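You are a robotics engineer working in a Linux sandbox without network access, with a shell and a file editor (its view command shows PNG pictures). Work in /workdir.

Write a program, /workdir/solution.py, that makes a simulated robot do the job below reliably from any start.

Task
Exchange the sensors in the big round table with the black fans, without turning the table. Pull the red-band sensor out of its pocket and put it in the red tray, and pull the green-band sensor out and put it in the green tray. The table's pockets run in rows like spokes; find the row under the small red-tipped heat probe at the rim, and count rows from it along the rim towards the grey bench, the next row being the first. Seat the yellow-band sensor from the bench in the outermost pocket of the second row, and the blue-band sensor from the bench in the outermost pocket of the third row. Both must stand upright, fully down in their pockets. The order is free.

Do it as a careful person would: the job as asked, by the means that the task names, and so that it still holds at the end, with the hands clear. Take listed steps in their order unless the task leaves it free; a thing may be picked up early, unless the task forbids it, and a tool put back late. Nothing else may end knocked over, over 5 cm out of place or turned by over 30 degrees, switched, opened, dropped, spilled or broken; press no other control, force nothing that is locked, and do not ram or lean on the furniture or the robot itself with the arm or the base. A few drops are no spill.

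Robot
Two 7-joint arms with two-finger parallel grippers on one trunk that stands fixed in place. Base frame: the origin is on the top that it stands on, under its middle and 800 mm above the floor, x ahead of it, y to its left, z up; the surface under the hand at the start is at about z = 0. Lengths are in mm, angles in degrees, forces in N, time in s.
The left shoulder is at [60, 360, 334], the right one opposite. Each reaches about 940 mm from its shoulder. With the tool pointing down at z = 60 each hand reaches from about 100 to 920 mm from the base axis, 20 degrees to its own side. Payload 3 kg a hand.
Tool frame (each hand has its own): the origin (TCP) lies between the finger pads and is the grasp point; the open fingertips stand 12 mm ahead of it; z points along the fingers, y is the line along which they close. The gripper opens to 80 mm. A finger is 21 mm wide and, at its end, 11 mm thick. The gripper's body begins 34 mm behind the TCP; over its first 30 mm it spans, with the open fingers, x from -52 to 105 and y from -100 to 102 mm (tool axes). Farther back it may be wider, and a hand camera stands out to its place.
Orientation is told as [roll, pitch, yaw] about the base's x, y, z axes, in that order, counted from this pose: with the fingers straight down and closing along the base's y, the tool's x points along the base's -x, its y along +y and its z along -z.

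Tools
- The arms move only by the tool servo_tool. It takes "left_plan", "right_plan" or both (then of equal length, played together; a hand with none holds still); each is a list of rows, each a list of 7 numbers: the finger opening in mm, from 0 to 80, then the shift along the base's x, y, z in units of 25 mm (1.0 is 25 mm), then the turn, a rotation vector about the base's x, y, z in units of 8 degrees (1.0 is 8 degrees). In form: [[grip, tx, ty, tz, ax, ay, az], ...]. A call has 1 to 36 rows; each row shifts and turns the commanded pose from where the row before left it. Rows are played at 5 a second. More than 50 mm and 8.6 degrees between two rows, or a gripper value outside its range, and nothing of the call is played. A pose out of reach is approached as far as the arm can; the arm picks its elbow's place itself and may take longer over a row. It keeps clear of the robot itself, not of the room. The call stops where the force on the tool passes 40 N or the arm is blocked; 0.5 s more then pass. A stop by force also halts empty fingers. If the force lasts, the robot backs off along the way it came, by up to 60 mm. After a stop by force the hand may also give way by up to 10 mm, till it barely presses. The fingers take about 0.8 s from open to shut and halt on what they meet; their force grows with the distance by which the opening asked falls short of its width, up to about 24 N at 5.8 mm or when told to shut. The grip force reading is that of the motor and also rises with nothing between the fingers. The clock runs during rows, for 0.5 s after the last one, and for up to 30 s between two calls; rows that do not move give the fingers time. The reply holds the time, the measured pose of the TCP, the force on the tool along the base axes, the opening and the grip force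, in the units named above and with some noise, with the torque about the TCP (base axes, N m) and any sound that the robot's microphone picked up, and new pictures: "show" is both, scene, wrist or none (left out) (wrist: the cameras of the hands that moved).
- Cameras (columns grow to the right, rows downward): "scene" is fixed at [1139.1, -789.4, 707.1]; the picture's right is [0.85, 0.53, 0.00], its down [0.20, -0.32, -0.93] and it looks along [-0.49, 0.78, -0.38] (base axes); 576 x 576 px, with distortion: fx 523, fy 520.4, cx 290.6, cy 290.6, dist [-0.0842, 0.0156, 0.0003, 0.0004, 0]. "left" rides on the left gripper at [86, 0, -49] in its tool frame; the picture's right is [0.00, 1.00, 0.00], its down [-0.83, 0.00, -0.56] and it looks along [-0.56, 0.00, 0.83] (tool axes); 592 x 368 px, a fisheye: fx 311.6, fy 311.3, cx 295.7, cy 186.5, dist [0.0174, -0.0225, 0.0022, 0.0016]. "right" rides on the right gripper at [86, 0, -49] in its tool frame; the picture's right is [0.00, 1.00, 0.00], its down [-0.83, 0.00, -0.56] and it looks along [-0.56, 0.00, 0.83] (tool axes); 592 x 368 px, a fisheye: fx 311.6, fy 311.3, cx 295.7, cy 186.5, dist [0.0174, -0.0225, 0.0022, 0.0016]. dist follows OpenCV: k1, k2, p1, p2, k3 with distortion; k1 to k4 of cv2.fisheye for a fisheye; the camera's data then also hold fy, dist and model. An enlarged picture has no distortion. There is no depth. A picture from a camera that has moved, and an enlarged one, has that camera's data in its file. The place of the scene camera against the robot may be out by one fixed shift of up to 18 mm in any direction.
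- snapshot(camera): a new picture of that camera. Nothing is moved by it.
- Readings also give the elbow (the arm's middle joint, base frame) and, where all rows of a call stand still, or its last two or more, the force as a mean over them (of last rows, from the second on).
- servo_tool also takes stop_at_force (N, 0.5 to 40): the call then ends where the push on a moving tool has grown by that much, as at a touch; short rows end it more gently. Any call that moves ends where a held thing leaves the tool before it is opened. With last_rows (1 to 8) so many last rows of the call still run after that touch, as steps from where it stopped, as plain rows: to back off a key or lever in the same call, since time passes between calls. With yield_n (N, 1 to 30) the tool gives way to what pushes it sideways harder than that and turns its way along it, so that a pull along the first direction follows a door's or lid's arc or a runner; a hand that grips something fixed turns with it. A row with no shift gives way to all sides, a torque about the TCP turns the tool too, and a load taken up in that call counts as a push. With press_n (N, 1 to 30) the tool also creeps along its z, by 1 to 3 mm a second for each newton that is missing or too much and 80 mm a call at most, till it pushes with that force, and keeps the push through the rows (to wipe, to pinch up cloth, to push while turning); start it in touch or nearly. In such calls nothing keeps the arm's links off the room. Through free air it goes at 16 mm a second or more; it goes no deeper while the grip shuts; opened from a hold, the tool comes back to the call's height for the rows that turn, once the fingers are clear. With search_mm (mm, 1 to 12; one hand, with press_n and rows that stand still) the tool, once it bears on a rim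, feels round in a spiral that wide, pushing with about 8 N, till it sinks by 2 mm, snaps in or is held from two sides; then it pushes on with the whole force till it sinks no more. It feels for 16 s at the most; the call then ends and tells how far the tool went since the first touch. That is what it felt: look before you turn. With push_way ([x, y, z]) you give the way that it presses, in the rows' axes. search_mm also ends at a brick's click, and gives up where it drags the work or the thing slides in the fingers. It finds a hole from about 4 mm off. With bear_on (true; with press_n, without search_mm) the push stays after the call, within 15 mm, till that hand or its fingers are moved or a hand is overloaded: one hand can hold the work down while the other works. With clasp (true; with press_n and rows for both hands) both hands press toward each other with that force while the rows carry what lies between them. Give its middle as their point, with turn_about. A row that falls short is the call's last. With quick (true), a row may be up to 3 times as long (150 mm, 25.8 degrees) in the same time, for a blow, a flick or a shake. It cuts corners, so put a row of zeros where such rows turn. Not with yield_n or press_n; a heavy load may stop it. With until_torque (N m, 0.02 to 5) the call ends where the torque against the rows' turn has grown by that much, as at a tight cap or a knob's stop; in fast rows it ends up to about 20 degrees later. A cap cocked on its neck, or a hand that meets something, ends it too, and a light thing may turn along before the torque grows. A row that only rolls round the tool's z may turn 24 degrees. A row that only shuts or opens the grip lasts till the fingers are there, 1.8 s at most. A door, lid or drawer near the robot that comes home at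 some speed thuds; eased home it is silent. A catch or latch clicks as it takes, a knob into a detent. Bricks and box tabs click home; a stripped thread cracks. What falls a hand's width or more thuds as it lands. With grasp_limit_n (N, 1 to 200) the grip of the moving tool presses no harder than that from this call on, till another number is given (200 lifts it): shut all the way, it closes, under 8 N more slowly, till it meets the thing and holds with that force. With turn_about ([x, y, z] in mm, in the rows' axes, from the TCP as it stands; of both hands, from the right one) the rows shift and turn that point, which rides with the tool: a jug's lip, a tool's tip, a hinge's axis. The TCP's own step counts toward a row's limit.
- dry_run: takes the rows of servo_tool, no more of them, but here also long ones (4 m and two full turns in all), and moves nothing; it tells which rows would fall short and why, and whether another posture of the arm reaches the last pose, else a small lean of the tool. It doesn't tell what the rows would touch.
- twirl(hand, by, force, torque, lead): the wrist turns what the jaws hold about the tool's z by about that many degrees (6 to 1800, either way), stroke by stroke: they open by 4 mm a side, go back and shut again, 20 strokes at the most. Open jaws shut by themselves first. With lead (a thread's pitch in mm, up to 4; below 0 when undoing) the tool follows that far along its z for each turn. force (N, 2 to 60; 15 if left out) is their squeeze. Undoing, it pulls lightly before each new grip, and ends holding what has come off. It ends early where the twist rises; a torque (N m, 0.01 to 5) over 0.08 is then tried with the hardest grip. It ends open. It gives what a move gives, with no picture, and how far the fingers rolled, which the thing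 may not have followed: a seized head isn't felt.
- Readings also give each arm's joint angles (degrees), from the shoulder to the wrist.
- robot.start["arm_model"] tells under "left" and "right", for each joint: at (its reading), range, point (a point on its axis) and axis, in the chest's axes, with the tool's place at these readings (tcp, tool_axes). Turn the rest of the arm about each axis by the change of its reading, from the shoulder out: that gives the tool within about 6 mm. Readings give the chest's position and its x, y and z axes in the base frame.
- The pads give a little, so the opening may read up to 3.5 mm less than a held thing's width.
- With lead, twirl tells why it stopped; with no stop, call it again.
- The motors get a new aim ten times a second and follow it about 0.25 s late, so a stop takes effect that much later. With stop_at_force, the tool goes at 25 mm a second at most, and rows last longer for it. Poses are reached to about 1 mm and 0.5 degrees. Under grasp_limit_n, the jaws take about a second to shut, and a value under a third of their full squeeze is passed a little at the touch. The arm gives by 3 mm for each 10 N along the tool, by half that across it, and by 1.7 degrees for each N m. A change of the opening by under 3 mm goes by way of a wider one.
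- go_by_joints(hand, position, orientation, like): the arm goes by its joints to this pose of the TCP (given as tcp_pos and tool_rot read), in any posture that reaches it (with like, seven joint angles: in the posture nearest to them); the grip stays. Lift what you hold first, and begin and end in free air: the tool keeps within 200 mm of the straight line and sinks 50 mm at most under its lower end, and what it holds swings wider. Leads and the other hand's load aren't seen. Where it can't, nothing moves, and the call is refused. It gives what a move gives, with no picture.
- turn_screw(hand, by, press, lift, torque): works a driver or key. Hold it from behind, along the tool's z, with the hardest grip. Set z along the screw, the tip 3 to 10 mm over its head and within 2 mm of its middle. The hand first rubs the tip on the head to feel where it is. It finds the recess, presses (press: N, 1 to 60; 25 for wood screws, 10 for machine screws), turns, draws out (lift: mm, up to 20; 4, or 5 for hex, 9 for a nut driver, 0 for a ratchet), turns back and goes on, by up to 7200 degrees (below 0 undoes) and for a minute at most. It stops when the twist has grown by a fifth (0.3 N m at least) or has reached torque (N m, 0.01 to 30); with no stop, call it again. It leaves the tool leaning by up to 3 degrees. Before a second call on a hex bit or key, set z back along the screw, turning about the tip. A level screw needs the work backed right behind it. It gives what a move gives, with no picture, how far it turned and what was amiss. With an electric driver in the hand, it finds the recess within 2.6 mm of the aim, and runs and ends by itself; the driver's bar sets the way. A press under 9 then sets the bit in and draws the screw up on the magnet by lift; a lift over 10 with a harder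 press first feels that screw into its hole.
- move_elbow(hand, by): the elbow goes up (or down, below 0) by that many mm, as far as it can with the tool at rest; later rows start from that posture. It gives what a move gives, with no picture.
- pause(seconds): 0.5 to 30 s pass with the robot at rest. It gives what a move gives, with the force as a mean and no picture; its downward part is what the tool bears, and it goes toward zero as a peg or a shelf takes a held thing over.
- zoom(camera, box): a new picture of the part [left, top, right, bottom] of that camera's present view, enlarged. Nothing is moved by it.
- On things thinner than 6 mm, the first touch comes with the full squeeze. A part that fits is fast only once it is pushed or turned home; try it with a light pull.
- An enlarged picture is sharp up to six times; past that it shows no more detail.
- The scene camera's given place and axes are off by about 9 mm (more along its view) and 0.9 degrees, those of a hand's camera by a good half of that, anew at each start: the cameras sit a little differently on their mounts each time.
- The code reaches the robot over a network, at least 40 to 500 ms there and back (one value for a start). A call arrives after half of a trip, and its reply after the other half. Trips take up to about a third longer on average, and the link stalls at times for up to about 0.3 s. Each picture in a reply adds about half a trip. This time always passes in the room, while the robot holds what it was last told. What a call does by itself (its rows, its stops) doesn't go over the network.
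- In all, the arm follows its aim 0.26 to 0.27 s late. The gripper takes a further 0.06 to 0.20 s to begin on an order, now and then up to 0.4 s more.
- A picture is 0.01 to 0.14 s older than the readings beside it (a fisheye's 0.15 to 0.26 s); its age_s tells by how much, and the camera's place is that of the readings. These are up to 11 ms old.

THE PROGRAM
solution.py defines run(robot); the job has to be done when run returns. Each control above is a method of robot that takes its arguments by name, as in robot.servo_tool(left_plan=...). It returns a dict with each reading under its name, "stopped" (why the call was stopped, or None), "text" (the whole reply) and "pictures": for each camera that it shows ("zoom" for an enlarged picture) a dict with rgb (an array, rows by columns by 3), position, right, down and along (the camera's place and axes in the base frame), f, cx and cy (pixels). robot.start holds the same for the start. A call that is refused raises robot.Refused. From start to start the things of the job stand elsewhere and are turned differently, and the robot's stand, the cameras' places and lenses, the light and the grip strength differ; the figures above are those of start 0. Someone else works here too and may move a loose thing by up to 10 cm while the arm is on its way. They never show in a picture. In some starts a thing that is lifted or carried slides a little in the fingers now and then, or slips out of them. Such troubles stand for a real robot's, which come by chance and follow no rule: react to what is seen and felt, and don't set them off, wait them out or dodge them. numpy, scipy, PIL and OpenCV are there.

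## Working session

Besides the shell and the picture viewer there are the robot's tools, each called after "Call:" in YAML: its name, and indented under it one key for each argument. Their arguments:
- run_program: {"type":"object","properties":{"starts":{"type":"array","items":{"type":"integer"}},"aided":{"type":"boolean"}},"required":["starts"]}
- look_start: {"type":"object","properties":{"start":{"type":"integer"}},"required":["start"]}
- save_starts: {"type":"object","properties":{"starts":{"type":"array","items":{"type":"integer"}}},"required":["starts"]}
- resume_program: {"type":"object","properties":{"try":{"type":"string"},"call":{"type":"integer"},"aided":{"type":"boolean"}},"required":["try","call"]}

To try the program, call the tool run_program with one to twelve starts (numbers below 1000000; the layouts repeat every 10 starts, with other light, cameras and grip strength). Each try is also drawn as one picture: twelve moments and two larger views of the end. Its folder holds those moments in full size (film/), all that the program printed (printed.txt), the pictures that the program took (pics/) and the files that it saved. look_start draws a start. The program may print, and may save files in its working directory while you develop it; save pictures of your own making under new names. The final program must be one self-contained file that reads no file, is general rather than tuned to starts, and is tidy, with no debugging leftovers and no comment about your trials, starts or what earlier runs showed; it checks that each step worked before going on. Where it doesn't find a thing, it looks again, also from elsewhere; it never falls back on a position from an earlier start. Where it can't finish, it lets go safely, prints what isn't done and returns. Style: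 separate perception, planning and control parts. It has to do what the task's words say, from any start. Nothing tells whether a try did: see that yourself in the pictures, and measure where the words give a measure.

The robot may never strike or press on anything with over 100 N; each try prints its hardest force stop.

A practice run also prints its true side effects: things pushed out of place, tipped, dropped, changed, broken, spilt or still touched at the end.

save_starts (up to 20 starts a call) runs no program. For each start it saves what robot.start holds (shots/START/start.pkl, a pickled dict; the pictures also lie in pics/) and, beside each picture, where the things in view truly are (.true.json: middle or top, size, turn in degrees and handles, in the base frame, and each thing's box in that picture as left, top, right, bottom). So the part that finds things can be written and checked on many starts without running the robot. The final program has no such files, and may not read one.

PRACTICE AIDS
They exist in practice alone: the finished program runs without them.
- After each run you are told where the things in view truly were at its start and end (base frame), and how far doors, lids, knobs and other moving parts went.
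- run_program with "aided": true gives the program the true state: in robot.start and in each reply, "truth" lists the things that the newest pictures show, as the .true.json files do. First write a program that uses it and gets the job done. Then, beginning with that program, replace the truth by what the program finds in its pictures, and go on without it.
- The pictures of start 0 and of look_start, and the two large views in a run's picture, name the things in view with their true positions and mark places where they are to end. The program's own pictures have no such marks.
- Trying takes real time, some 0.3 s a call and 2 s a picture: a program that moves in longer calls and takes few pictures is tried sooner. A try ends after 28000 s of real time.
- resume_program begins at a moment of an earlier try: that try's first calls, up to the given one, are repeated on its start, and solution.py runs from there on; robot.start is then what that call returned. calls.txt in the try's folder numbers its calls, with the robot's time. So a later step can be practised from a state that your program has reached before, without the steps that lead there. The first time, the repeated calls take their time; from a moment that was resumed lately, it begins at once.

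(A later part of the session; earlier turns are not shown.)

Call:
run_program:
  starts: [80,81,82,83,84,85,86,87,88,89]

```text
start 80: the program ran to its end; ended at 382 s after 179 calls; force stops 0; side effects: none; picture: runs/026_start80/film.png
truly, at the start (base frame, mm): red-band sensor middle [961.0, 304.0, 142.0], turned -41.0 degrees; red sorting tray middle [551.0, 79.0, 16.0], turned 38.0 degrees; green-band sensor middle [819.0, 521.0, 142.0], turned -70.0 degrees; green sorting tray middle [131.0, 170.0, 15.0], turned -67.0 degrees; yellow-band sensor middle [359.0, 236.0, 18.0], turned -78.0 degrees; fifth outer pocket top [901.0, 367.0, 124.0], turned -142.0 degrees; blue-band sensor middle [396.0, 187.0, 18.0], turned 65.0 degrees; fourth outer pocket top [853.0, 440.0, 124.0], turned -152.0 degrees; main switch middle [518.0, -30.0, 65.0], turned to 90.0 degrees (shut 0.0, open 90.0); fan switch middle [518.0, -95.0, 65.0], turned to 0.0 degrees (shut 0.0, open 120.0); belt switch middle [518.0, -163.0, 65.0], turned to 0.0 degrees (shut -50.0, open 50.0); table direction switch middle [518.0, -230.0, 65.0], turned to 0.0 degrees (shut 0.0, open 90.0); reset button middle [579.0, -235.0, 57.0], slid to -0.0 (shut 0.0, open 4.0); bench scale middle [335.0, -85.0, 9.0], turned -90.0 degrees
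truly, at the end (base frame, mm): red-band sensor middle [551.0, 74.0, 11.0], turned 14.0 degrees; red sorting tray middle [551.0, 79.0, 16.0], turned 38.0 degrees; green-band sensor middle [131.0, 170.0, 22.0], turned 69.0 degrees; green sorting tray middle [131.0, 170.0, 15.0], turned -67.0 degrees; yellow-band sensor middle [902.0, 368.0, 142.0], turned 129.0 degrees; fifth outer pocket top [901.0, 367.0, 124.0], turned -142.0 degrees; blue-band sensor middle [853.0, 441.0, 142.0], turned -62.0 degrees; fourth outer pocket top [853.0, 440.0, 124.0], turned -152.0 degrees; tester contact arm middle [442.0, -392.0, 99.0], turned to 150.0 degrees (shut 0.0, open 150.0); home button middle [518.0, -333.0, 57.0], slid to -0.0 (shut 0.0, open 4.0); test button middle [442.0, -528.0, 42.0], slid to -0.0 (shut 0.0, open 4.0); work carrier middle [279.0, -320.0, 37.0], turned -90.0 degrees; index button middle [518.0, -287.0, 57.0], slid to -0.0 (shut 0.0, open 4.0); sensor tester middle [460.0, -485.0, 46.0], turned -90.0 degrees; emergency stop button middle [600.0, -310.0, 80.0], slid to 0.0 (shut 0.0, open 8.0); table direction switch middle [518.0, -230.0, 65.0], turned to 0.0 degrees (shut 0.0, open 90.0)
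truly, parts that move: main switch turns from 0 (shut) to 90 (open) degrees: 90 at the start, 90 to 90 on the way, 90 at the end; fan switch turns from 0 (shut) to 120 (open) degrees: 0 at the start, 0 to 0 on the way, 0 at the end; belt switch turns from -50 (shut) to 50 (open) degrees: 0 at the start, 0 to 0 on the way, 0 at the end; table direction switch turns from 0 (shut) to 90 (open) degrees: 0 at the start, 0 to 0 on the way, 0 at the end; reset button slides from 0 (shut) to 4 (open) mm: -0 at the start, -0 to -0 on the way, -0 at the end; tester contact arm turns from 0 (shut) to 150 (open) degrees: 150 at the start, 150 to 150 on the way, 150 at the end; home button slides from 0 (shut) to 4 (open) mm: -0 at the start, -0 to -0 on the way, -0 at the end; test button slides from 0 (shut) to 4 (open) mm: -0 at the start, -0 to -0 on the way, -0 at the end
Done: red-band sensor in its tray.
Done: green-band sensor in its tray.
Done: yellow-band sensor seated in row 2.
Done: blue-band sensor seated in row 3.

start 81: the program ran to its end; ended at 351 s after 196 calls; force stops 0; side effects: none; picture: runs/026_start81/film.png
truly, at the start (base frame, mm): red-band sensor middle [961.0, 304.0, 142.0], turned -41.0 degrees; red sorting tray middle [389.0, 123.0, 15.0], turned 100.0 degrees; green-band sensor middle [819.0, 521.0, 142.0], turned -70.0 degrees; green sorting tray middle [157.0, 7.0, 15.0], turned 87.0 degrees; yellow-band sensor middle [583.0, 355.0, 18.0], turned -32.0 degrees; fifth outer pocket top [901.0, 367.0, 124.0], turned -142.0 degrees; blue-band sensor middle [605.0, 230.0, 18.0], turned 18.0 degrees; fourth outer pocket top [853.0, 440.0, 124.0], turned -152.0 degrees; main switch middle [518.0, -30.0, 65.0],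 turned to 90.0 degrees (shut 0.0, open 90.0); fan switch middle [518.0, -95.0, 65.0], turned to 0.0 degrees (shut 0.0, open 120.0); belt switch middle [518.0, -163.0, 65.0], turned to 0.0 degrees (shut -50.0, open 50.0); reset button middle [579.0, -235.0, 57.0], slid to -0.0 (shut 0.0, open 4.0); table direction switch middle [518.0, -230.0, 65.0], turned to 0.0 degrees (shut 0.0, open 90.0); pocket bar middle [315.0, 370.0, 6.0], turned -90.0 degrees; emergency stop button middle [600.0, -310.0, 80.0], slid to 0.0 (shut 0.0, open 8.0); pocket bar middle [245.0, 370.0, 6.0], turned -90.0 degrees
truly, at the end (base frame, mm): red-band sensor middle [392.0, 129.0, 10.0], turned -112.0 degrees; red sorting tray middle [389.0, 123.0, 15.0], turned 100.0 degrees; green-band sensor middle [153.0, 11.0, 10.0], turned -108.0 degrees; green sorting tray middle [157.0, 7.0, 15.0], turned 87.0 degrees; yellow-band sensor middle [902.0, 368.0, 142.0], turned 129.0 degrees; fifth outer pocket top [901.0, 367.0, 124.0], turned -142.0 degrees; blue-band sensor middle [854.0, 440.0, 142.0], turned -62.0 degrees; fourth outer pocket top [853.0, 440.0, 124.0], turned -152.0 degrees; tester contact arm middle [442.0, -392.0, 99.0], turned to 150.0 degrees (shut 0.0, open 150.0); home button middle [518.0, -333.0, 57.0], slid to -0.0 (shut 0.0, open 4.0); test button middle [442.0, -528.0, 42.0], slid to -0.0 (shut 0.0, open 4.0); work carrier middle [279.0, -320.0, 37.0], turned -90.0 degrees; sensor tester middle [460.0, -485.0, 46.0], turned -90.0 degrees; index button middle [518.0, -287.0, 57.0], slid to -0.0 (shut 0.0, open 4.0); emergency stop button middle [600.0, -310.0, 80.0], slid to 0.0 (shut 0.0, open 8.0); table direction switch middle [518.0, -230.0, 65.0], turned to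 0.0 degrees (shut 0.0, open 90.0)
truly, parts that move: main switch turns from 0 (shut) to 90 (open) degrees: 90 at the start, 90 to 90 on the way, 90 at the end; fan switch turns from 0 (shut) to 120 (open) degrees: 0 at the start, 0 to 0 on the way, 0 at the end; belt switch turns from -50 (shut) to 50 (open) degrees: 0 at the start, 0 to 0 on the way, 0 at the end; reset button slides from 0 (shut) to 4 (open) mm: -0 at the start, -0 to -0 on the way, -0 at the end; table direction switch turns from 0 (shut) to 90 (open) degrees: 0 at the start, 0 to 0 on the way, 0 at the end; emergency stop button slides from 0 (shut) to 8 (open) mm: 0 at the start, 0 to 0 on the way, 0 at the end; tester contact arm turns from 0 (shut) to 150 (open) degrees: 150 at the start, 150 to 150 on the way, 150 at the end; home button slides from 0 (shut) to 4 (open) mm: -0 at the start, -0 to -0 on the way, -0 at the end
Done: red-band sensor in its tray.
Done: green-band sensor in its tray.
Done: yellow-band sensor seated in row 2.
Done: blue-band sensor seated in row 3.

start 82: the program ran to its end; ended at 366 s after 206 calls; force stops 0; side effects: none; picture: runs/026_start82/film.png
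truly, at the start (base frame, mm): red-band sensor middle [961.0, 254.0, 142.0], turned -41.0 degrees; red sorting tray middle [567.0, 112.0, 15.0], turned 132.0 degrees; green-band sensor middle [819.0, 471.0, 142.0], turned -70.0 degrees; green sorting tray middle [345.0, 35.0, 15.0], turned -90.0 degrees; yellow-band sensor middle [412.0, 76.0, 18.0], turned 150.0 degrees; fifth outer pocket top [901.0, 317.0, 124.0], turned -142.0 degrees; blue-band sensor middle [398.0, 170.0, 18.0], turned -105.0 degrees; fourth outer pocket top [853.0, 390.0, 124.0], turned -152.0 degrees; main switch middle [518.0, -80.0, 65.0], turned to 90.0 degrees (shut 0.0, open 90.0); fan switch middle [518.0, -145.0, 65.0], turned to 0.0 degrees (shut 0.0, open 120.0); belt switch middle [518.0, -213.0, 65.0], turned to 0.0 degrees (shut -50.0, open 50.0); table direction switch middle [518.0, -280.0, 65.0], turned to 0.0 degrees (shut 0.0, open 90.0); reset button middle [579.0, -285.0, 57.0], slid to -0.0 (shut 0.0, open 4.0); bench scale middle [335.0, -135.0, 9.0], turned -90.0 degrees; index button middle [518.0, -337.0, 57.0], slid to -0.0 (shut 0.0, open 4.0); pocket bar middle [315.0, 320.0, 6.0], turned -90.0 degrees
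truly, at the end (base frame, mm): red-band sensor middle [570.0, 114.0, 10.0], turned 109.0 degrees; red sorting tray middle [567.0, 112.0, 15.0], turned 133.0 degrees; green-band sensor middle [347.0, 36.0, 10.0], turned 60.0 degrees; green sorting tray middle [345.0, 35.0, 15.0], turned -90.0 degrees; yellow-band sensor middle [902.0, 318.0, 142.0], turned -52.0 degrees; fifth outer pocket top [901.0, 317.0, 124.0], turned -142.0 degrees; blue-band sensor middle [853.0, 392.0, 142.0], turned 118.0 degrees; fourth outer pocket top [853.0, 390.0, 124.0], turned -152.0 degrees; tester contact arm middle [442.0, -442.0, 99.0], turned to 150.0 degrees (shut 0.0, open 150.0); home button middle [518.0, -383.0, 57.0], slid to -0.0 (shut 0.0, open 4.0); index button middle [518.0, -337.0, 57.0], slid to -0.0 (shut 0.0, open 4.0); work carrier middle [279.0, -370.0, 37.0], turned -90.0 degrees; table direction switch middle [518.0, -280.0, 65.0], turned to 0.0 degrees (shut 0.0, open 90.0); emergency stop button middle [600.0, -360.0, 80.0], slid to 0.0 (shut 0.0, open 8.0); test button middle [442.0, -578.0, 42.0], slid to -0.0 (shut 0.0, open 4.0); dusting brush middle [410.0, -342.0, 8.0], turned -90.0 degrees
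truly, parts that move: main switch turns from 0 (shut) to 90 (open) degrees: 90 at the start, 90 to 90 on the way, 90 at the end; fan switch turns from 0 (shut) to 120 (open) degrees: 0 at the start, 0 to 0 on the way, 0 at the end; belt switch turns from -50 (shut) to 50 (open) degrees: 0 at the start, 0 to 0 on the way, 0 at the end; table direction switch turns from 0 (shut) to 90 (open) degrees: 0 at the start, 0 to 0 on the way, 0 at the end; reset button slides from 0 (shut) to 4 (open) mm: -0 at the start, -0 to -0 on the way, -0 at the end; index button slides from 0 (shut) to 4 (open) mm: -0 at the start, -0 to -0 on the way, -0 at the end; tester contact arm turns from 0 (shut) to 150 (open) degrees: 150 at the start, 150 to 150 on the way, 150 at the end; home button slides from 0 (shut) to 4 (open) mm: -0 at the start, -0 to -0 on the way, -0 at the end
yellow-band sensor: it has to be taken hold of in another way
Done: red-band sensor in its tray.
Done: green-band sensor in its tray.
Done: yellow-band sensor seated in row 2.
Done: blue-band sensor seated in row 3.

start 83: the program ran to its end; ended at 411 s after 196 calls; force stops 0; side effects: none; picture: runs/026_start83/film.png
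truly, at the start (base frame, mm): red-band sensor middle [961.0, 354.0, 142.0], turned -41.0 degrees; red sorting tray middle [443.0, 214.0, 15.0], turned -166.0 degrees; green-band sensor middle [819.0, 571.0, 142.0], turned -70.0 degrees; green sorting tray middle [120.0, 127.0, 15.0], turned -159.0 degrees; yellow-band sensor middle [367.0, 550.0, 18.0], turned 54.0 degrees; fifth outer pocket top [901.0, 417.0, 124.0], turned -142.0 degrees; blue-band sensor middle [536.0, 491.0, 18.0], turned 95.0 degrees; fourth outer pocket top [853.0, 490.0, 124.0], turned -152.0 degrees; main switch middle [518.0, 20.0, 65.0], turned to 90.0 degrees (shut 0.0, open 90.0); fan switch middle [518.0, -45.0, 65.0], turned to 0.0 degrees (shut 0.0, open 120.0); belt switch middle [518.0, -113.0, 65.0], turned to 0.0 degrees (shut -50.0, open 50.0); pocket bar middle [315.0, 420.0, 6.0], turned -90.0 degrees; pocket bar middle [245.0, 420.0, 6.0], turned -90.0 degrees; table direction switch middle [518.0, -180.0, 65.0], turned to 0.0 degrees (shut 0.0, open 90.0); reset button middle [579.0, -185.0, 57.0], slid to -0.0 (shut 0.0, open 4.0)
truly, at the end (base frame, mm): red-band sensor middle [448.0, 222.0, 10.0], turned 172.0 degrees; red sorting tray middle [443.0, 214.0, 15.0], turned -166.0 degrees; green-band sensor middle [123.0, 121.0, 22.0], turned 37.0 degrees; green sorting tray middle [120.0, 127.0, 15.0], turned -159.0 degrees; yellow-band sensor middle [901.0, 417.0, 142.0], turned -51.0 degrees; fifth outer pocket top [901.0, 417.0, 124.0], turned -142.0 degrees; blue-band sensor middle [853.0, 491.0, 142.0], turned -62.0 degrees; fourth outer pocket top [853.0, 490.0, 124.0], turned -152.0 degrees; tester contact arm middle [442.0, -342.0, 99.0], turned to 150.0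 degrees (shut 0.0, open 150.0); test button middle [442.0, -478.0, 42.0], slid to -0.0 (shut 0.0, open 4.0); sensor tester middle [460.0, -435.0, 46.0], turned -90.0 degrees; home button middle [518.0, -283.0, 57.0], slid to -0.0 (shut 0.0, open 4.0); work carrier middle [279.0, -270.0, 37.0], turned -90.0 degrees; index button middle [518.0, -237.0, 57.0], slid to -0.0 (shut 0.0, open 4.0); emergency stop button middle [600.0, -260.0, 80.0], slid to 0.0 (shut 0.0, open 8.0); folded cleaning cloth middle [290.0, -500.0, 8.0], turned -90.0 degrees
truly, parts that move: main switch turns from 0 (shut) to 90 (open) degrees: 90 at the start, 90 to 90 on the way, 90 at the end; fan switch turns from 0 (shut) to 120 (open) degrees: 0 at the start, 0 to 0 on the way, 0 at the end; belt switch turns from -50 (shut) to 50 (open) degrees: 0 at the start, 0 to 0 on the way, 0 at the end; table direction switch turns from 0 (shut) to 90 (open) degrees: 0 at the start, 0 to 0 on the way, 0 at the end; reset button slides from 0 (shut) to 4 (open) mm: -0 at the start, -0 to -0 on the way, -0 at the end; tester contact arm turns from 0 (shut) to 150 (open) degrees: 150 at the start, 150 to 150 on the way, 150 at the end; test button slides from 0 (shut) to 4 (open) mm: -0 at the start, -0 to -0 on the way, -0 at the end; home button slides from 0 (shut) to 4 (open) mm: -0 at the start, -0 to -0 on the way, -0 at the end
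Done: red-band sensor in its tray.
Done: green-band sensor in its tray.
Done: yellow-band sensor seated in row 2.
Done: blue-band sensor seated in row 3.

start 84: the program ran to its end; ended at 323 s after 193 calls; force stops 0; side effects: none; picture: runs/026_start84/film.png
truly, at the start (base frame, mm): red-band sensor middle [961.0, 304.0, 142.0], turned -41.0 degrees; red sorting tray middle [524.0, 119.0, 15.0], turned 47.0 degrees; green-band sensor middle [820.0, 521.0, 142.0], turned -70.0 degrees; green sorting tray middle [375.0, 199.0, 15.0], turned 8.0 degrees; yellow-band sensor middle [628.0, 206.0, 18.0], turned -5.0 degrees; fifth outer pocket top [901.0, 367.0, 124.0], turned -142.0 degrees; blue-band sensor middle [415.0, 297.0, 18.0], turned 133.0 degrees; fourth outer pocket top [853.0, 440.0, 124.0], turned -152.0 degrees; main switch middle [518.0, -30.0, 65.0], turned to 90.0 degrees (shut 0.0, open 90.0); fan switch middle [518.0, -95.0, 65.0], turned to 0.0 degrees (shut 0.0, open 120.0); belt switch middle [518.0, -163.0, 65.0], turned to 0.0 degrees (shut -50.0, open 50.0); table direction switch middle [518.0, -230.0, 65.0], turned to 0.0 degrees (shut 0.0, open 90.0); pocket bar middle [315.0, 370.0, 6.0], turned -90.0 degrees; pocket bar middle [245.0, 370.0, 6.0], turned -90.0 degrees; reset button middle [579.0, -235.0, 57.0], slid to -0.0 (shut 0.0, open 4.0); bench scale middle [335.0, -85.0, 9.0], turned -90.0 degrees
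truly, at the end (base frame, mm): red-band sensor middle [525.0, 113.0, 10.0], turned 24.0 degrees; red sorting tray middle [524.0, 119.0, 15.0], turned 47.0 degrees; green-band sensor middle [379.0, 199.0, 10.0], turned 38.0 degrees; green sorting tray middle [375.0, 199.0, 15.0], turned 8.0 degrees; yellow-band sensor middle [901.0, 366.0, 142.0], turned 129.0 degrees; fifth outer pocket top [901.0, 367.0, 124.0], turned -142.0 degrees; blue-band sensor middle [852.0, 440.0, 142.0], turned -62.0 degrees; fourth outer pocket top [853.0, 440.0, 124.0], turned -152.0 degrees; tester contact arm middle [442.0, -392.0, 99.0], turned to 150.0 degrees (shut 0.0, open 150.0); home button middle [518.0, -333.0, 57.0], slid to -0.0 (shut 0.0, open 4.0); test button middle [442.0, -528.0, 42.0], slid to -0.0 (shut 0.0, open 4.0); work carrier middle [279.0, -320.0, 37.0], turned -90.0 degrees; index button middle [518.0, -287.0, 57.0], slid to -0.0 (shut 0.0, open 4.0); sensor tester middle [460.0, -485.0, 46.0], turned -90.0 degrees; pocket bar middle [315.0, 370.0, 6.0], turned -90.0 degrees; emergency stop button middle [600.0, -310.0, 80.0], slid to 0.0 (shut 0.0, open 8.0)
truly, parts that move: main switch turns from 0 (shut) to 90 (open) degrees: 90 at the start, 90 to 90 on the way, 90 at the end; fan switch turns from 0 (shut) to 120 (open) degrees: 0 at the start, 0 to 0 on the way, 0 at the end; belt switch turns from -50 (shut) to 50 (open) degrees: 0 at the start, 0 to 0 on the way, 0 at the end; table direction switch turns from 0 (shut) to 90 (open) degrees: 0 at the start, 0 to 0 on the way, 0 at the end; reset button slides from 0 (shut) to 4 (open) mm: -0 at the start, -0 to -0 on the way, -0 at the end; tester contact arm turns from 0 (shut) to 150 (open) degrees: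 150 at the start, 150 to 150 on the way, 150 at the end; home button slides from 0 (shut) to 4 (open) mm: -0 at the start, -0 to -0 on the way, -0 at the end; test button slides from 0 (shut) to 4 (open) mm: -0 at the start, -0 to -0 on the way, -0 at the end
Done: red-band sensor in its tray.
Done: green-band sensor in its tray.
Done: yellow-band sensor seated in row 2.
Done: blue-band sensor seated in row 3.

start 85: the program ran to its end; ended at 371 s after 235 calls; force stops 0; side effects: none; picture: runs/026_start85/film.png
truly, at the start (base frame, mm): red-band sensor middle [961.0, 204.0, 142.0], turned -41.0 degrees; red sorting tray middle [481.0, 125.0, 15.0], turned 82.0 degrees; green-band sensor middle [819.0, 421.0, 142.0], turned -70.0 degrees; green sorting tray middle [379.0, -21.0, 15.0], turned 151.0 degrees; yellow-band sensor middle [418.0, 370.0, 18.0], turned -160.0 degrees; fifth outer pocket top [901.0, 267.0, 124.0], turned -142.0 degrees; blue-band sensor middle [443.0, 232.0, 18.0], turned 26.0 degrees; fourth outer pocket top [853.0, 340.0, 124.0], turned -152.0 degrees; main switch middle [518.0, -130.0, 65.0], turned to 90.0 degrees (shut 0.0, open 90.0); fan switch middle [518.0, -195.0, 65.0], turned to 0.0 degrees (shut 0.0, open 120.0); work carrier middle [560.0, 691.0, 93.0], turned -155.0 degrees; belt switch middle [518.0, -263.0, 65.0], turned to 0.0 degrees (shut -50.0, open 50.0); pocket bar middle [315.0, 270.0, 6.0], turned -90.0 degrees
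truly, at the end (base frame, mm): red-band sensor middle [476.0, 125.0, 10.0], turned -9.0 degrees; red sorting tray middle [479.0, 125.0, 15.0], turned 81.0 degrees; green-band sensor middle [382.0, -18.0, 10.0], turned 120.0 degrees; green sorting tray middle [380.0, -21.0, 15.0], turned 151.0 degrees; yellow-band sensor middle [901.0, 267.0, 142.0], turned 128.0 degrees; fifth outer pocket top [901.0, 267.0, 124.0], turned -142.0 degrees; blue-band sensor middle [853.0, 341.0, 142.0], turned 118.0 degrees; fourth outer pocket top [853.0, 340.0, 124.0], turned -152.0 degrees; tester contact arm middle [442.0, -492.0, 99.0], turned to 150.0 degrees (shut 0.0, open 150.0); home button middle [518.0, -433.0, 57.0], slid to -0.0 (shut 0.0, open 4.0); index button middle [518.0, -387.0, 57.0], slid to -0.0 (shut 0.0, open 4.0); table direction switch middle [518.0, -330.0, 65.0], turned to 0.0 degrees (shut 0.0, open 90.0); work carrier middle [279.0, -420.0, 37.0], turned -90.0 degrees; emergency stop button middle [600.0, -410.0, 80.0], slid to 0.0 (shut 0.0, open 8.0); belt switch middle [518.0, -263.0, 65.0], turned to 0.0 degrees (shut -50.0, open 50.0); dusting brush middle [410.0, -392.0, 8.0], turned -90.0 degrees
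truly, parts that move: main switch turns from 0 (shut) to 90 (open) degrees: 90 at the start, 90 to 90 on the way, 90 at the end; fan switch turns from 0 (shut) to 120 (open) degrees: 0 at the start, 0 to 0 on the way, 0 at the end; belt switch turns from -50 (shut) to 50 (open) degrees: 0 at the start, 0 to 0 on the way, 0 at the end; tester contact arm turns from 0 (shut) to 150 (open) degrees: 150 at the start, 150 to 150 on the way, 150 at the end; home button slides from 0 (shut) to 4 (open) mm: -0 at the start, -0 to -0 on the way, -0 at the end; index button slides from 0 (shut) to 4 (open) mm: -0 at the start, -0 to -0 on the way, -0 at the end; table direction switch turns from 0 (shut) to 90 (open) degrees: 0 at the start, 0 to 0 on the way, 0 at the end; emergency stop button slides from 0 (shut) to 8 (open) mm: 0 at the start, 0 to 0 on the way, 0 at the end
red-band sensor: the sensor slipped out of the fingers
Done: red-band sensor in its tray.
Done: green-band sensor in its tray.
Done: yellow-band sensor seated in row 2.
Done: blue-band sensor seated in row 3.

start 86: the program ran to its end; ended at 495 s after 257 calls; force stops 0; side effects: none; picture: runs/026_start86/film.png
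truly, at the start (base frame, mm): red-band sensor middle [961.0, 204.0, 142.0], turned -41.0 degrees; red sorting tray middle [479.0, 17.0, 15.0], turned -128.0 degrees; green-band sensor middle [819.0, 421.0, 142.0], turned -70.0 degrees; green sorting tray middle [427.0, 177.0, 15.0], turned -52.0 degrees; yellow-band sensor middle [523.0, 247.0, 18.0], turned 100.0 degrees; fifth outer pocket top [901.0, 267.0, 124.0], turned -142.0 degrees; blue-band sensor middle [582.0, 242.0, 18.0], turned -21.0 degrees; fourth outer pocket top [853.0, 340.0, 124.0], turned -152.0 degrees; work carrier middle [560.0, 692.0, 93.0], turned -155.0 degrees; main switch middle [518.0, -130.0, 65.0], turned to 90.0 degrees (shut 0.0, open 90.0); fan switch middle [518.0, -195.0, 65.0], turned to 0.0 degrees (shut 0.0, open 120.0); pocket bar middle [315.0, 270.0, 6.0], turned -90.0 degrees
truly, at the end (base frame, mm): red-band sensor middle [485.0, 12.0, 10.0], turned 34.0 degrees; red sorting tray middle [479.0, 17.0, 15.0], turned -128.0 degrees; green-band sensor middle [420.0, 175.0, 10.0], turned -82.0 degrees; green sorting tray middle [427.0, 177.0, 15.0], turned -52.0 degrees; yellow-band sensor middle [901.0, 267.0, 142.0], turned 129.0 degrees; fifth outer pocket top [901.0, 267.0, 124.0], turned -142.0 degrees; blue-band sensor middle [853.0, 341.0, 142.0], turned 118.0 degrees; fourth outer pocket top [853.0, 340.0, 124.0], turned -152.0 degrees; tester contact arm middle [442.0, -492.0, 99.0], turned to 150.0 degrees (shut 0.0, open 150.0); work carrier middle [560.0, 692.0, 93.0], turned -155.0 degrees; home button middle [518.0, -433.0, 57.0], slid to -0.0 (shut 0.0, open 4.0); index button middle [518.0, -387.0, 57.0], slid to -0.0 (shut 0.0, open 4.0); table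 direction switch middle [518.0, -330.0, 65.0], turned to 0.0 degrees (shut 0.0, open 90.0); work carrier middle [279.0, -420.0, 37.0], turned -90.0 degrees; emergency stop button middle [600.0, -410.0, 80.0], slid to 0.0 (shut 0.0, open 8.0); belt switch middle [518.0, -263.0, 65.0], turned to 0.0 degrees (shut -50.0, open 50.0)
truly, parts that move: main switch turns from 0 (shut) to 90 (open) degrees: 90 at the start, 90 to 90 on the way, 90 at the end; fan switch turns from 0 (shut) to 120 (open) degrees: 0 at the start, 0 to 0 on the way, 0 at the end; tester contact arm turns from 0 (shut) to 150 (open) degrees: 150 at the start, 150 to 150 on the way, 150 at the end; home button slides from 0 (shut) to 4 (open) mm: -0 at the start, -0 to -0 on the way, -0 at the end; index button slides from 0 (shut) to 4 (open) mm: -0 at the start, -0 to -0 on the way, -0 at the end; table direction switch turns from 0 (shut) to 90 (open) degrees: 0 at the start, 0 to 0 on the way, 0 at the end; emergency stop button slides from 0 (shut) to 8 (open) mm: 0 at the start, 0 to 0 on the way, 0 at the end; belt switch turns from -50 (shut) to 50 (open) degrees: 0 at the start, 0 to 0 on the way, 0 at the end
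blue-band sensor: the sensor slipped out of the fingers
blue-band sensor: the sensor slipped out of the fingers
Done: red-band sensor in its tray.
Done: green-band sensor in its tray.
Done: yellow-band sensor seated in row 2.
Done: blue-band sensor seated in row 3.

start 87: the program ran to its end; ended at 332 s after 186 calls; force stops 0; side effects: none; picture: runs/026_start87/film.png
truly, at the start (base frame, mm): red-band sensor middle [961.0, 354.0, 142.0], turned -41.0 degrees; red sorting tray middle [547.0, 133.0, 16.0], turned -149.0 degrees; green-band sensor middle [820.0, 571.0, 142.0], turned -70.0 degrees; green sorting tray middle [115.0, 159.0, 15.0], turned 113.0 degrees; yellow-band sensor middle [349.0, 222.0, 18.0], turned -42.0 degrees; fifth outer pocket top [901.0, 417.0, 124.0], turned -142.0 degrees; blue-band sensor middle [326.0, 562.0, 18.0], turned 5.0 degrees; fourth outer pocket top [853.0, 490.0, 124.0], turned -152.0 degrees; main switch middle [518.0, 20.0, 65.0], turned to 90.0 degrees (shut 0.0, open 90.0); fan switch middle [518.0, -45.0, 65.0], turned to 0.0 degrees (shut 0.0, open 120.0); belt switch middle [518.0, -113.0, 65.0], turned to 0.0 degrees (shut -50.0, open 50.0); table direction switch middle [518.0, -180.0, 65.0], turned to 0.0 degrees (shut 0.0, open 90.0); pocket bar middle [315.0, 420.0, 6.0], turned -90.0 degrees; reset button middle [579.0, -185.0, 57.0], slid to -0.0 (shut 0.0, open 4.0); pocket bar middle [245.0, 420.0, 6.0], turned -90.0 degrees; bench scale middle [335.0, -35.0, 9.0], turned -90.0 degrees
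truly, at the end (base frame, mm): red-band sensor middle [543.0, 131.0, 11.0], turned 10.0 degrees; red sorting tray middle [547.0, 133.0, 16.0], turned -149.0 degrees; green-band sensor middle [112.0, 161.0, 22.0], turned 23.0 degrees; green sorting tray middle [115.0, 159.0, 15.0], turned 113.0 degrees; yellow-band sensor middle [901.0, 418.0, 142.0], turned 129.0 degrees; fifth outer pocket top [901.0, 417.0, 124.0], turned -142.0 degrees; blue-band sensor middle [853.0, 491.0, 142.0], turned 118.0 degrees; fourth outer pocket top [853.0, 490.0, 124.0], turned -152.0 degrees; tester contact arm middle [442.0, -342.0, 99.0], turned to 150.0 degrees (shut 0.0, open 150.0); test button middle [442.0, -478.0, 42.0], slid to -0.0 (shut 0.0, open 4.0); sensor tester middle [460.0, -435.0, 46.0], turned -90.0 degrees; home button middle [518.0, -283.0, 57.0], slid to -0.0 (shut 0.0, open 4.0); work carrier middle [279.0, -270.0, 37.0], turned -90.0 degrees; index button middle [518.0, -237.0, 57.0], slid to -0.0 (shut 0.0, open 4.0); emergency stop button middle [600.0, -260.0, 80.0], slid to 0.0 (shut 0.0, open 8.0); folded cleaning cloth middle [290.0, -500.0, 8.0], turned -90.0 degrees
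truly, parts that move: main switch turns from 0 (shut) to 90 (open) degrees: 90 at the start, 90 to 90 on the way, 90 at the end; fan switch turns from 0 (shut) to 120 (open) degrees: 0 at the start, 0 to 0 on the way, 0 at the end; belt switch turns from -50 (shut) to 50 (open) degrees: 0 at the start, 0 to 0 on the way, 0 at the end; table direction switch turns from 0 (shut) to 90 (open) degrees: 0 at the start, 0 to 0 on the way, 0 at the end; reset button slides from 0 (shut) to 4 (open) mm: -0 at the start, -0 to -0 on the way, -0 at the end; tester contact arm turns from 0 (shut) to 150 (open) degrees: 150 at the start, 150 to 150 on the way, 150 at the end; test button slides from 0 (shut) to 4 (open) mm: -0 at the start, -0 to -0 on the way, -0 at the end; home button slides from 0 (shut) to 4 (open) mm: -0 at the start, -0 to -0 on the way, -0 at the end
Done: red-band sensor in its tray.
Done: green-band sensor in its tray.
Done: yellow-band sensor seated in row 2.
Done: blue-band sensor seated in row 3.

start 88: the program ran to its end; ended at 328 s after 193 calls; force stops 0; side effects: none; picture: runs/026_start88/film.png
truly, at the start (base frame, mm): red-band sensor middle [911.0, 304.0, 142.0], turned -41.0 degrees; red sorting tray middle [489.0, 159.0, 15.0], turned 135.0 degrees; green-band sensor middle [770.0, 521.0, 142.0], turned -70.0 degrees; green sorting tray middle [289.0, 191.0, 15.0], turned 93.0 degrees; yellow-band sensor middle [535.0, 408.0, 18.0], turned -83.0 degrees; fifth outer pocket top [851.0, 367.0, 124.0], turned -142.0 degrees; blue-band sensor middle [565.0, 333.0, 18.0], turned 143.0 degrees; fourth outer pocket top [803.0, 440.0, 124.0], turned -152.0 degrees; main switch middle [468.0, -30.0, 65.0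], turned to 90.0 degrees (shut 0.0, open 90.0); fan switch middle [468.0, -95.0, 65.0], turned to 0.0 degrees (shut 0.0, open 120.0); belt switch middle [468.0, -163.0, 65.0], turned to 0.0 degrees (shut -50.0, open 50.0); table direction switch middle [468.0, -230.0, 65.0], turned to 0.0 degrees (shut 0.0, open 90.0); reset button middle [529.0, -235.0, 57.0], slid to -0.0 (shut 0.0, open 4.0); emergency stop button middle [550.0, -310.0, 80.0], slid to 0.0 (shut 0.0, open 8.0); index button middle [468.0, -287.0, 57.0], slid to -0.0 (shut 0.0, open 4.0); work carrier middle [510.0, 791.0, 93.0], turned -155.0 degrees
truly, at the end (base frame, mm): red-band sensor middle [496.0, 162.0, 10.0], turned 127.0 degrees; red sorting tray middle [489.0, 159.0, 15.0], turned 135.0 degrees; green-band sensor middle [292.0, 191.0, 22.0], turned 79.0 degrees; green sorting tray middle [289.0, 191.0, 15.0], turned 93.0 degrees; yellow-band sensor middle [852.0, 367.0, 142.0], turned 128.0 degrees; fifth outer pocket top [851.0, 367.0, 124.0], turned -142.0 degrees; blue-band sensor middle [803.0, 441.0, 142.0], turned 117.0 degrees; fourth outer pocket top [803.0, 440.0, 124.0], turned -152.0 degrees; tester contact arm middle [392.0, -392.0, 99.0], turned to 150.0 degrees (shut 0.0, open 150.0); home button middle [468.0, -333.0, 57.0], slid to -0.0 (shut 0.0, open 4.0); emergency stop button middle [550.0, -310.0, 80.0], slid to 0.0 (shut 0.0, open 8.0); test button middle [392.0, -528.0, 42.0], slid to -0.0 (shut 0.0, open 4.0); index button middle [468.0, -287.0, 57.0], slid to -0.0 (shut 0.0, open 4.0); sensor tester middle [410.0, -485.0, 46.0], turned -90.0 degrees; table direction switch middle [468.0, -230.0, 65.0], turned to 0.0 degrees (shut 0.0, open 90.0); work carrier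 middle [229.0, -320.0, 37.0], turned -90.0 degrees
truly, parts that move: main switch turns from 0 (shut) to 90 (open) degrees: 90 at the start, 90 to 90 on the way, 90 at the end; fan switch turns from 0 (shut) to 120 (open) degrees: 0 at the start, 0 to 0 on the way, 0 at the end; belt switch turns from -50 (shut) to 50 (open) degrees: 0 at the start, 0 to 0 on the way, 0 at the end; table direction switch turns from 0 (shut) to 90 (open) degrees: 0 at the start, 0 to 0 on the way, 0 at the end; reset button slides from 0 (shut) to 4 (open) mm: -0 at the start, -0 to -0 on the way, -0 at the end; emergency stop button slides from 0 (shut) to 8 (open) mm: 0 at the start, 0 to 0 on the way, 0 at the end; index button slides from 0 (shut) to 4 (open) mm: -0 at the start, -0 to -0 on the way, -0 at the end; tester contact arm turns from 0 (shut) to 150 (open) degrees: 150 at the start, 150 to 150 on the way, 150 at the end
Done: red-band sensor in its tray.
Done: green-band sensor in its tray.
Done: yellow-band sensor seated in row 2.
Done: blue-band sensor seated in row 3.

start 89: the program ran to its end; ended at 332 s after 183 calls; force stops 0; side effects: none; picture: runs/026_start89/film.png
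truly, at the start (base frame, mm): red-band sensor middle [938.0, 266.0, 138.0], turned -127.0 degrees; red sorting tray middle [619.0, 201.0, 15.0], turned 106.0 degrees; green-band sensor middle [820.0, 471.0, 142.0], turned -70.0 degrees; green sorting tray middle [376.0, 113.0, 15.0], turned -88.0 degrees; yellow-band sensor middle [415.0, 250.0, 18.0], turned 138.0 degrees; fifth outer pocket top [901.0, 317.0, 124.0], turned -142.0 degrees; blue-band sensor middle [396.0, 289.0, 18.0], turned -17.0 degrees; fourth outer pocket top [853.0, 390.0, 124.0], turned -152.0 degrees; main switch middle [518.0, -80.0, 65.0], turned to 90.0 degrees (shut 0.0, open 90.0); fan switch middle [518.0, -145.0, 65.0], turned to 0.0 degrees (shut 0.0, open 120.0); belt switch middle [518.0, -213.0, 65.0], turned to 0.0 degrees (shut -50.0, open 50.0); table direction switch middle [518.0, -280.0, 65.0], turned to 0.0 degrees (shut 0.0, open 90.0); bench scale middle [335.0, -135.0, 9.0], turned -90.0 degrees; reset button middle [579.0, -285.0, 57.0], slid to -0.0 (shut 0.0, open 4.0); index button middle [518.0, -337.0, 57.0], slid to -0.0 (shut 0.0, open 4.0)
truly, at the end (base frame, mm): red-band sensor middle [610.0, 209.0, 18.0], turned 129.0 degrees; red sorting tray middle [620.0, 201.0, 15.0], turned 106.0 degrees; green-band sensor middle [371.0, 114.0, 10.0], turned -103.0 degrees; green sorting tray middle [376.0, 113.0, 15.0], turned -88.0 degrees; yellow-band sensor middle [901.0, 318.0, 142.0], turned -51.0 degrees; fifth outer pocket top [901.0, 317.0, 124.0], turned -142.0 degrees; blue-band sensor middle [854.0, 391.0, 142.0], turned 118.0 degrees; fourth outer pocket top [853.0, 390.0, 124.0], turned -152.0 degrees; tester contact arm middle [442.0, -442.0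, 99.0], turned to 150.0 degrees (shut 0.0, open 150.0); home button middle [518.0, -383.0, 57.0], slid to -0.0 (shut 0.0, open 4.0); index button middle [518.0, -337.0, 57.0], slid to -0.0 (shut 0.0, open 4.0); work carrier middle [279.0, -370.0, 37.0], turned -90.0 degrees; table direction switch middle [518.0, -280.0, 65.0], turned to 0.0 degrees (shut 0.0, open 90.0); emergency stop button middle [600.0, -360.0, 80.0], slid to 0.0 (shut 0.0, open 8.0); test button middle [442.0, -578.0, 42.0], slid to -0.0 (shut 0.0, open 4.0); dusting brush middle [410.0, -342.0, 8.0], turned -90.0 degrees
truly, parts that move: main switch turns from 0 (shut) to 90 (open) degrees: 90 at the start, 90 to 90 on the way, 90 at the end; fan switch turns from 0 (shut) to 120 (open) degrees: 0 at the start, 0 to 0 on the way, 0 at the end; belt switch turns from -50 (shut) to 50 (open) degrees: 0 at the start, 0 to 0 on the way, 0 at the end; table direction switch turns from 0 (shut) to 90 (open) degrees: 0 at the start, 0 to 0 on the way, 0 at the end; reset button slides from 0 (shut) to 4 (open) mm: -0 at the start, -0 to -0 on the way, -0 at the end; index button slides from 0 (shut) to 4 (open) mm: -0 at the start, -0 to -0 on the way, -0 at the end; tester contact arm turns from 0 (shut) to 150 (open) degrees: 150 at the start, 150 to 150 on the way, 150 at the end; home button slides from 0 (shut) to 4 (open) mm: -0 at the start, -0 to -0 on the way, -0 at the end
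Done: red-band sensor in its tray.
Done: green-band sensor in its tray.
Done: yellow-band sensor seated in row 2.
Done: blue-band sensor seated in row 3.
```

View /workdir/runs/026_start86/film.png

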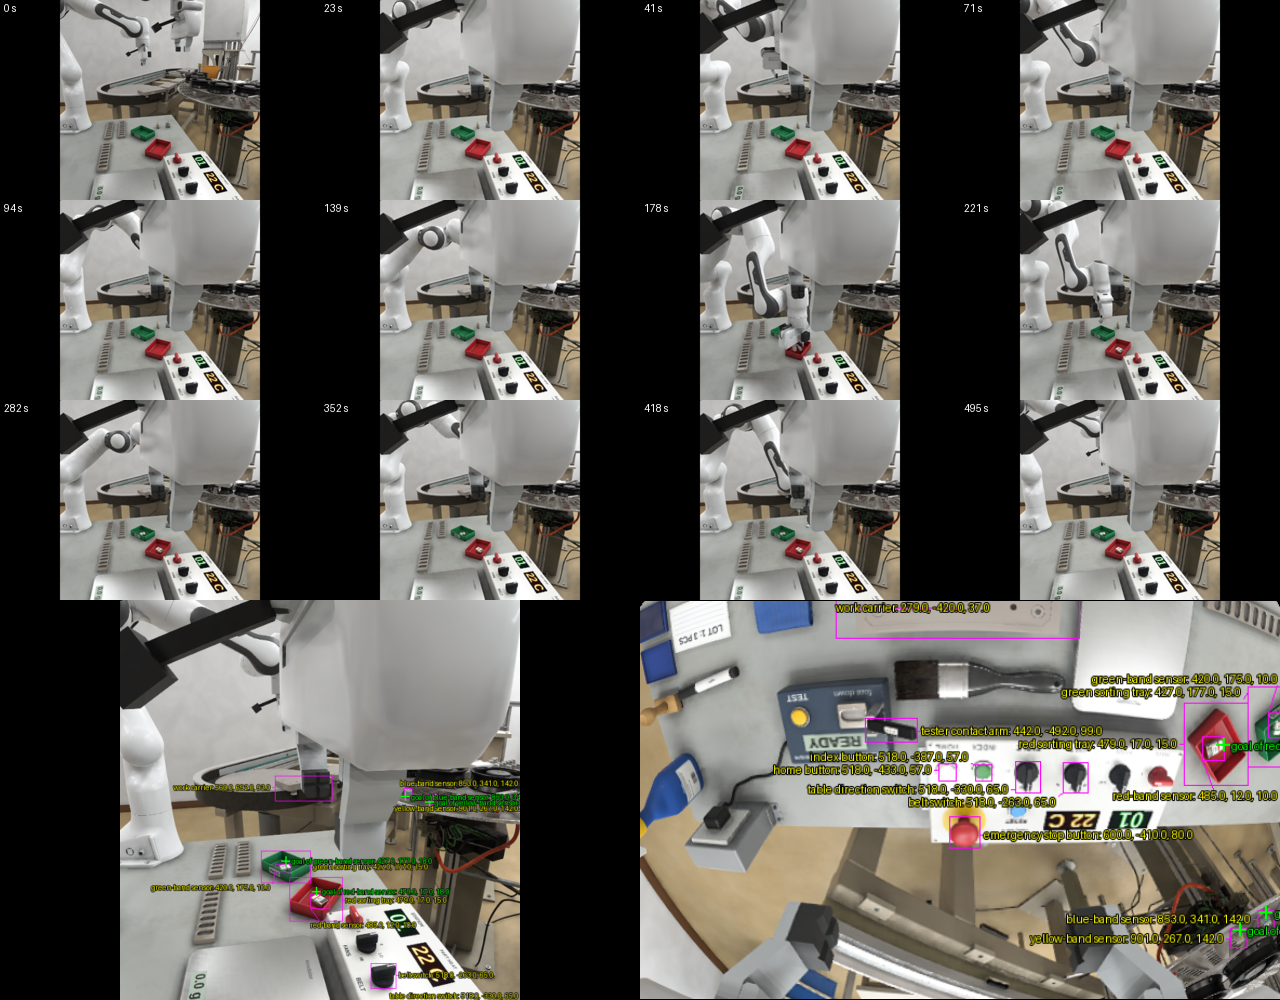

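```bash
cd /workdir; for s in 82 85 86; do echo == $s; grep -E "close|release|!|REFUSED|found|STOP|let go" runs/026_start$s/log.txt | cut -c1-200; done; echo; grep -c STOP runs/026_start*/log.txt; grep -E "REFUSED|!" runs/026_start*/log.txt | cut -c1-220
```

```text
== 82
#73 t123 close red True w25.4 h29 l50 load [-18.8  -0.   19.7] q[  10.   76.   -0.   36.  -52.   37. -108.]
#80 t142 release [582.4 117.9  10.6] y-64.4 t50.0
#96 t170 close green True w26.6 h20 l45 load [-17.3  -0.   21.3] q[-13.  43.  -1.  92. -85.   4. -90.]
#103 t189 release [356.7  30.8   7.7] y-120.0 t44.9
#119 t209 close blue True w26.7 h165 l30 load [-12.2  -0.   25.2] q[ 27.  25.   0. 136.   8.  49.   6.]
  #131 t230 STOP stopped in row 8 (left hand): the force on the tool changed by as much as w at [852.3 391.8 152.6] short [-0.6 -1.6 -1.7] F [-0.3 -0.4 -0.6] w26.7
#132 t232 release [853.4 393.8 123.8] y-62.2 t0.1
#149 t256 close yellow True w9.9 h149 l5 load [-2.1 -0.  28.4] q[ 39.  24.  -0. 141.   2.  20.   6.]
  #158 t283 STOP stopped in row 16 (left hand): the force on the tool changed by as much as  at [397.1 174.4  26.9] short [0.1 0.6 0.3] F [0.6 0.7 1. ] w9.9
#159 t284 release [397.1 171.4  -2.4] y59.9 t0.2
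#162 let go
 ! 162 seat it has to be taken hold of in another way
#173 t309 close yellow True w26.8 h150 l30 load [-12.2  -0.   25.2] q[ 28.  25.   1. 136.  -1.  49.  -0.]
  #185 t331 STOP stopped in row 8 (left hand): the force on the tool changed by as much as w at [900.9 316.6 151.1] short [-1.6 -0.3 -2. ] F [-0.8  0.3  1.2] w26.8
#186 t332 release [902.  319.2 123.4] y-51.7 t0.2
== 85
#73 t124 close red True w25.6 h26 l65 load [-22.2  -0.   14.4] q[ 13.  78.  -1.  36. -78.  35. -84.]
  #79 t134 STOP stopped in row 5 (left hand): the held thing left the tool; the commanded p at [477.6 126.3  98.1] short [ -0.3   0.1 -42.3] F [-0.6  0.7 -0.9] w0.0
#80 t136 release [498.  117.7  83.5] y-103.1 t64.8
 ! 80 _check the sensor slipped out of the fingers
  #112 found red [438.1  57.3   5.5] y-106.7 t90.0
#123 t177 close red True w34.6 h-178 l0 load [ 0.  18.   7.7] q[ 37.  27.   2. 140.  -2.  13. -65.]
  #130 t195 STOP stopped in row 16 (left hand): the force on the tool changed by as much as  at [477.3 124.8  17. ] short [ 0.3 -0.1  0.5] F [-1.   0.   0.7] w34.6
#131 t196 release [474.5 106.9   9.3] y171.2 t90.1
#146 t222 close green True w26.8 h20 l45 load [-17.3  -0.   21.3] q[ -8.  42.  -2.  93. -86.   7. -85.]
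  #153 t242 STOP stopped in row 15 (left hand): the force on the tool changed by as much as  at [373.4 -22.4  30.9] short [ 0.1  0.4 -1.7] F [-0.1  0.5  0.8] w26.8
#154 t244 release [388.3 -13.7   9.5] y-59.8 t44.8
#169 t265 close yellow True w26.7 h110 l40 load [-15.7  -0.   22.8] q[ 11.  23.  -0. 144. -48.  48. -16.]
  #181 t287 STOP stopped in row 8 (left hand): the force on the tool changed by as much as w at [898.3 265.3 152. ] short [ 0.1 -0.1 -1.5] F [ 0.5 -0.5  0.1] w26.7
#182 t288 release [900.  267.1 122.6] y-51.5 t0.1
#198 t317 close blue True w27.0 h-64 l40 load [-15.7  -0.   22.8] q[ 10.  21.   2. 149. 117.  34.  14.]
  #210 t340 STOP stopped in row 8 (left hand): the force on the tool changed by as much as w at [852.3 340.5 151.8] short [-0.5 -0.8 -2. ] F [-0.1 -0.5 -0.5] w27.0
#211 t342 release [852.9 340.9 123. ] y117.9 t0.2
== 86
#75 t157 close red True w25.6 h27 l65 load [-22.2  -0.   14.4] q[ 14.  79.  -2.  33. -75.  36. -86.]
  #82 t178 STOP stopped in row 15 (left hand): the force on the tool changed by as much as  at [478.2  19.1  28.3] short [-0.1  0.1 -0.5] F [-0.9  0.1 -0.3] w24.8
#83 t180 release [491.7   1.5  13.9] y-132.5 t65.0
#98 t211 close green True w26.3 h20 l45 load [-17.3  -0.   21.3] q[ -8.  42.  -1.  94. -86.   7. -86.]
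  #105 t231 STOP stopped in row 15 (left hand): the force on the tool changed by as much as  at [431.7 177.4  31.4] short [-0.2 -0.3 -2.2] F [ 0.2 -0.5  0.1] w26.3
#106 t233 release [414.5 174.9  10.2] y98.2 t45.0
#122 t261 close yellow True w26.5 h10 l30 load [-12.2  -0.   25.2] q[   9.   27.    1.  134. -130.   14.  -31.]
  #134 t290 STOP stopped in row 8 (left hand): the force on the tool changed by as much as w at [900.4 266.9 154.2] short [-0.6 -0.3 -2.2] F [0.6 0.2 0.9] w26.5
#135 t292 release [902.1 266.6 124.1] y128.4 t0.0
#153 t326 close blue True w26.8 h-111 l40 load [-15.7  -0.   22.8] q[  3.  37.  -0. 116.  50.  54.  32.]
#155 t330 release [592.4 271.8  63.3] y159.1 t0.2
 ! 155 _check the sensor slipped out of the fingers
 ! 155 take the sensor slipped out of the fingers
 ! 155 seat the sensor slipped out of the fingers
  #156 t331 STOP stopped in row 1 (left hand): the held thing left the tool; the commanded p at [593.  274.   90.6] short [ 7.5 19.4 56.7] F [0.4 0.3 0.3] w0.3
  #175 found blue [598.2 274.    5.5] y168.0 t90.0
#185 t376 close blue True w26.9 h-103 l5 load [-22.3  -0.   10.5] q[   5.   34.    2.  124.   11.   22. -106.]
  #190 t385 STOP stopped (left hand): the held thing left the tool; the commanded pose is no at [644.5 342.6  82.2] short [155.7 -27.3  92.5] F [-0.1 -0.5 -0.6] w0.1
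#191 t387 release [638.6 331.2  61.7] y151.3 t52.1
 ! 191 _check the sensor slipped out of the fingers
 ! 191 travel the sensor slipped out of the fingers
 ! 191 seat the sensor slipped out of the fingers
  #211 found blue [594.3 268.5   5.5] y-22.8 t90.0
#223 t436 close blue True w26.9 h66 l5 load [-22.3  -0.   10.5] q[ 12.  33.  -0. 128. -15.  19.  89.]
#240 t465 release [853.1 338.9 124.3] y117.8 t0.3

runs/026_start80/log.txt:3
runs/026_start81/log.txt:2
runs/026_start82/log.txt:3
runs/026_start83/log.txt:4
runs/026_start84/log.txt:4
runs/026_start85/log.txt:5
runs/026_start86/log.txt:5
runs/026_start87/log.txt:3
runs/026_start88/log.txt:4
runs/026_start89/log.txt:4
runs/026_start81/log.txt:  REFUSED 183 it found no way there; nothing moved {'position': array([157.3, -91.1, 192. ]), 'like': array([ 81.1,  26.6,   0. , 104.1,  -6.9,  98.9,  -6.8])}
runs/026_start81/log.txt:  REFUSED 184 it found no way there; nothing moved {'position': array([157.3, -91.1, 192. ]), 'like': array([ 81.1,  26.6,   0. , 104.1,  -6.9,  98.9,  -6.8])}
runs/026_start81/log.txt:  REFUSED 185 it found no way there; nothing moved {'position': array([157.3, -91.1, 192. ]), 'like': array([ 81.1,  26.6,   0. , 104.1,  -6.9,  98.9,  -6.8])}
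runs/026_start81/log.txt:  REFUSED 186 it found no way there; nothing moved {'position': array([157.3, -91.1, 192. ]), 'like': array([ 81.1,  26.6,   0. , 104.1,  -6.9,  98.9,  -6.8])}
runs/026_start81/log.txt: ! 186 _check the arm can't get to its place
runs/026_start81/log.txt: ! 186 travel the arm can't get to its place
runs/026_start82/log.txt: ! 162 seat it has to be taken hold of in another way
runs/026_start84/log.txt:  REFUSED 158 it found no way there; nothing moved {'position': array([875.4, 346.2, 215. ]), 'like': array([   2.6,   44.4,    0.9,   78.8,  -49.4,   34.5, -103. ])}
runs/026_start85/log.txt: ! 80 _check the sensor slipped out of the fingers
runs/026_start86/log.txt: ! 155 _check the sensor slipped out of the fingers
runs/026_start86/log.txt: ! 155 take the sensor slipped out of the fingers
runs/026_start86/log.txt: ! 155 seat the sensor slipped out of the fingers
runs/026_start86/log.txt: ! 191 _check the sensor slipped out of the fingers
runs/026_start86/log.txt: ! 191 travel the sensor slipped out of the fingers
runs/026_start86/log.txt: ! 191 seat the sensor slipped out of the fingers
```

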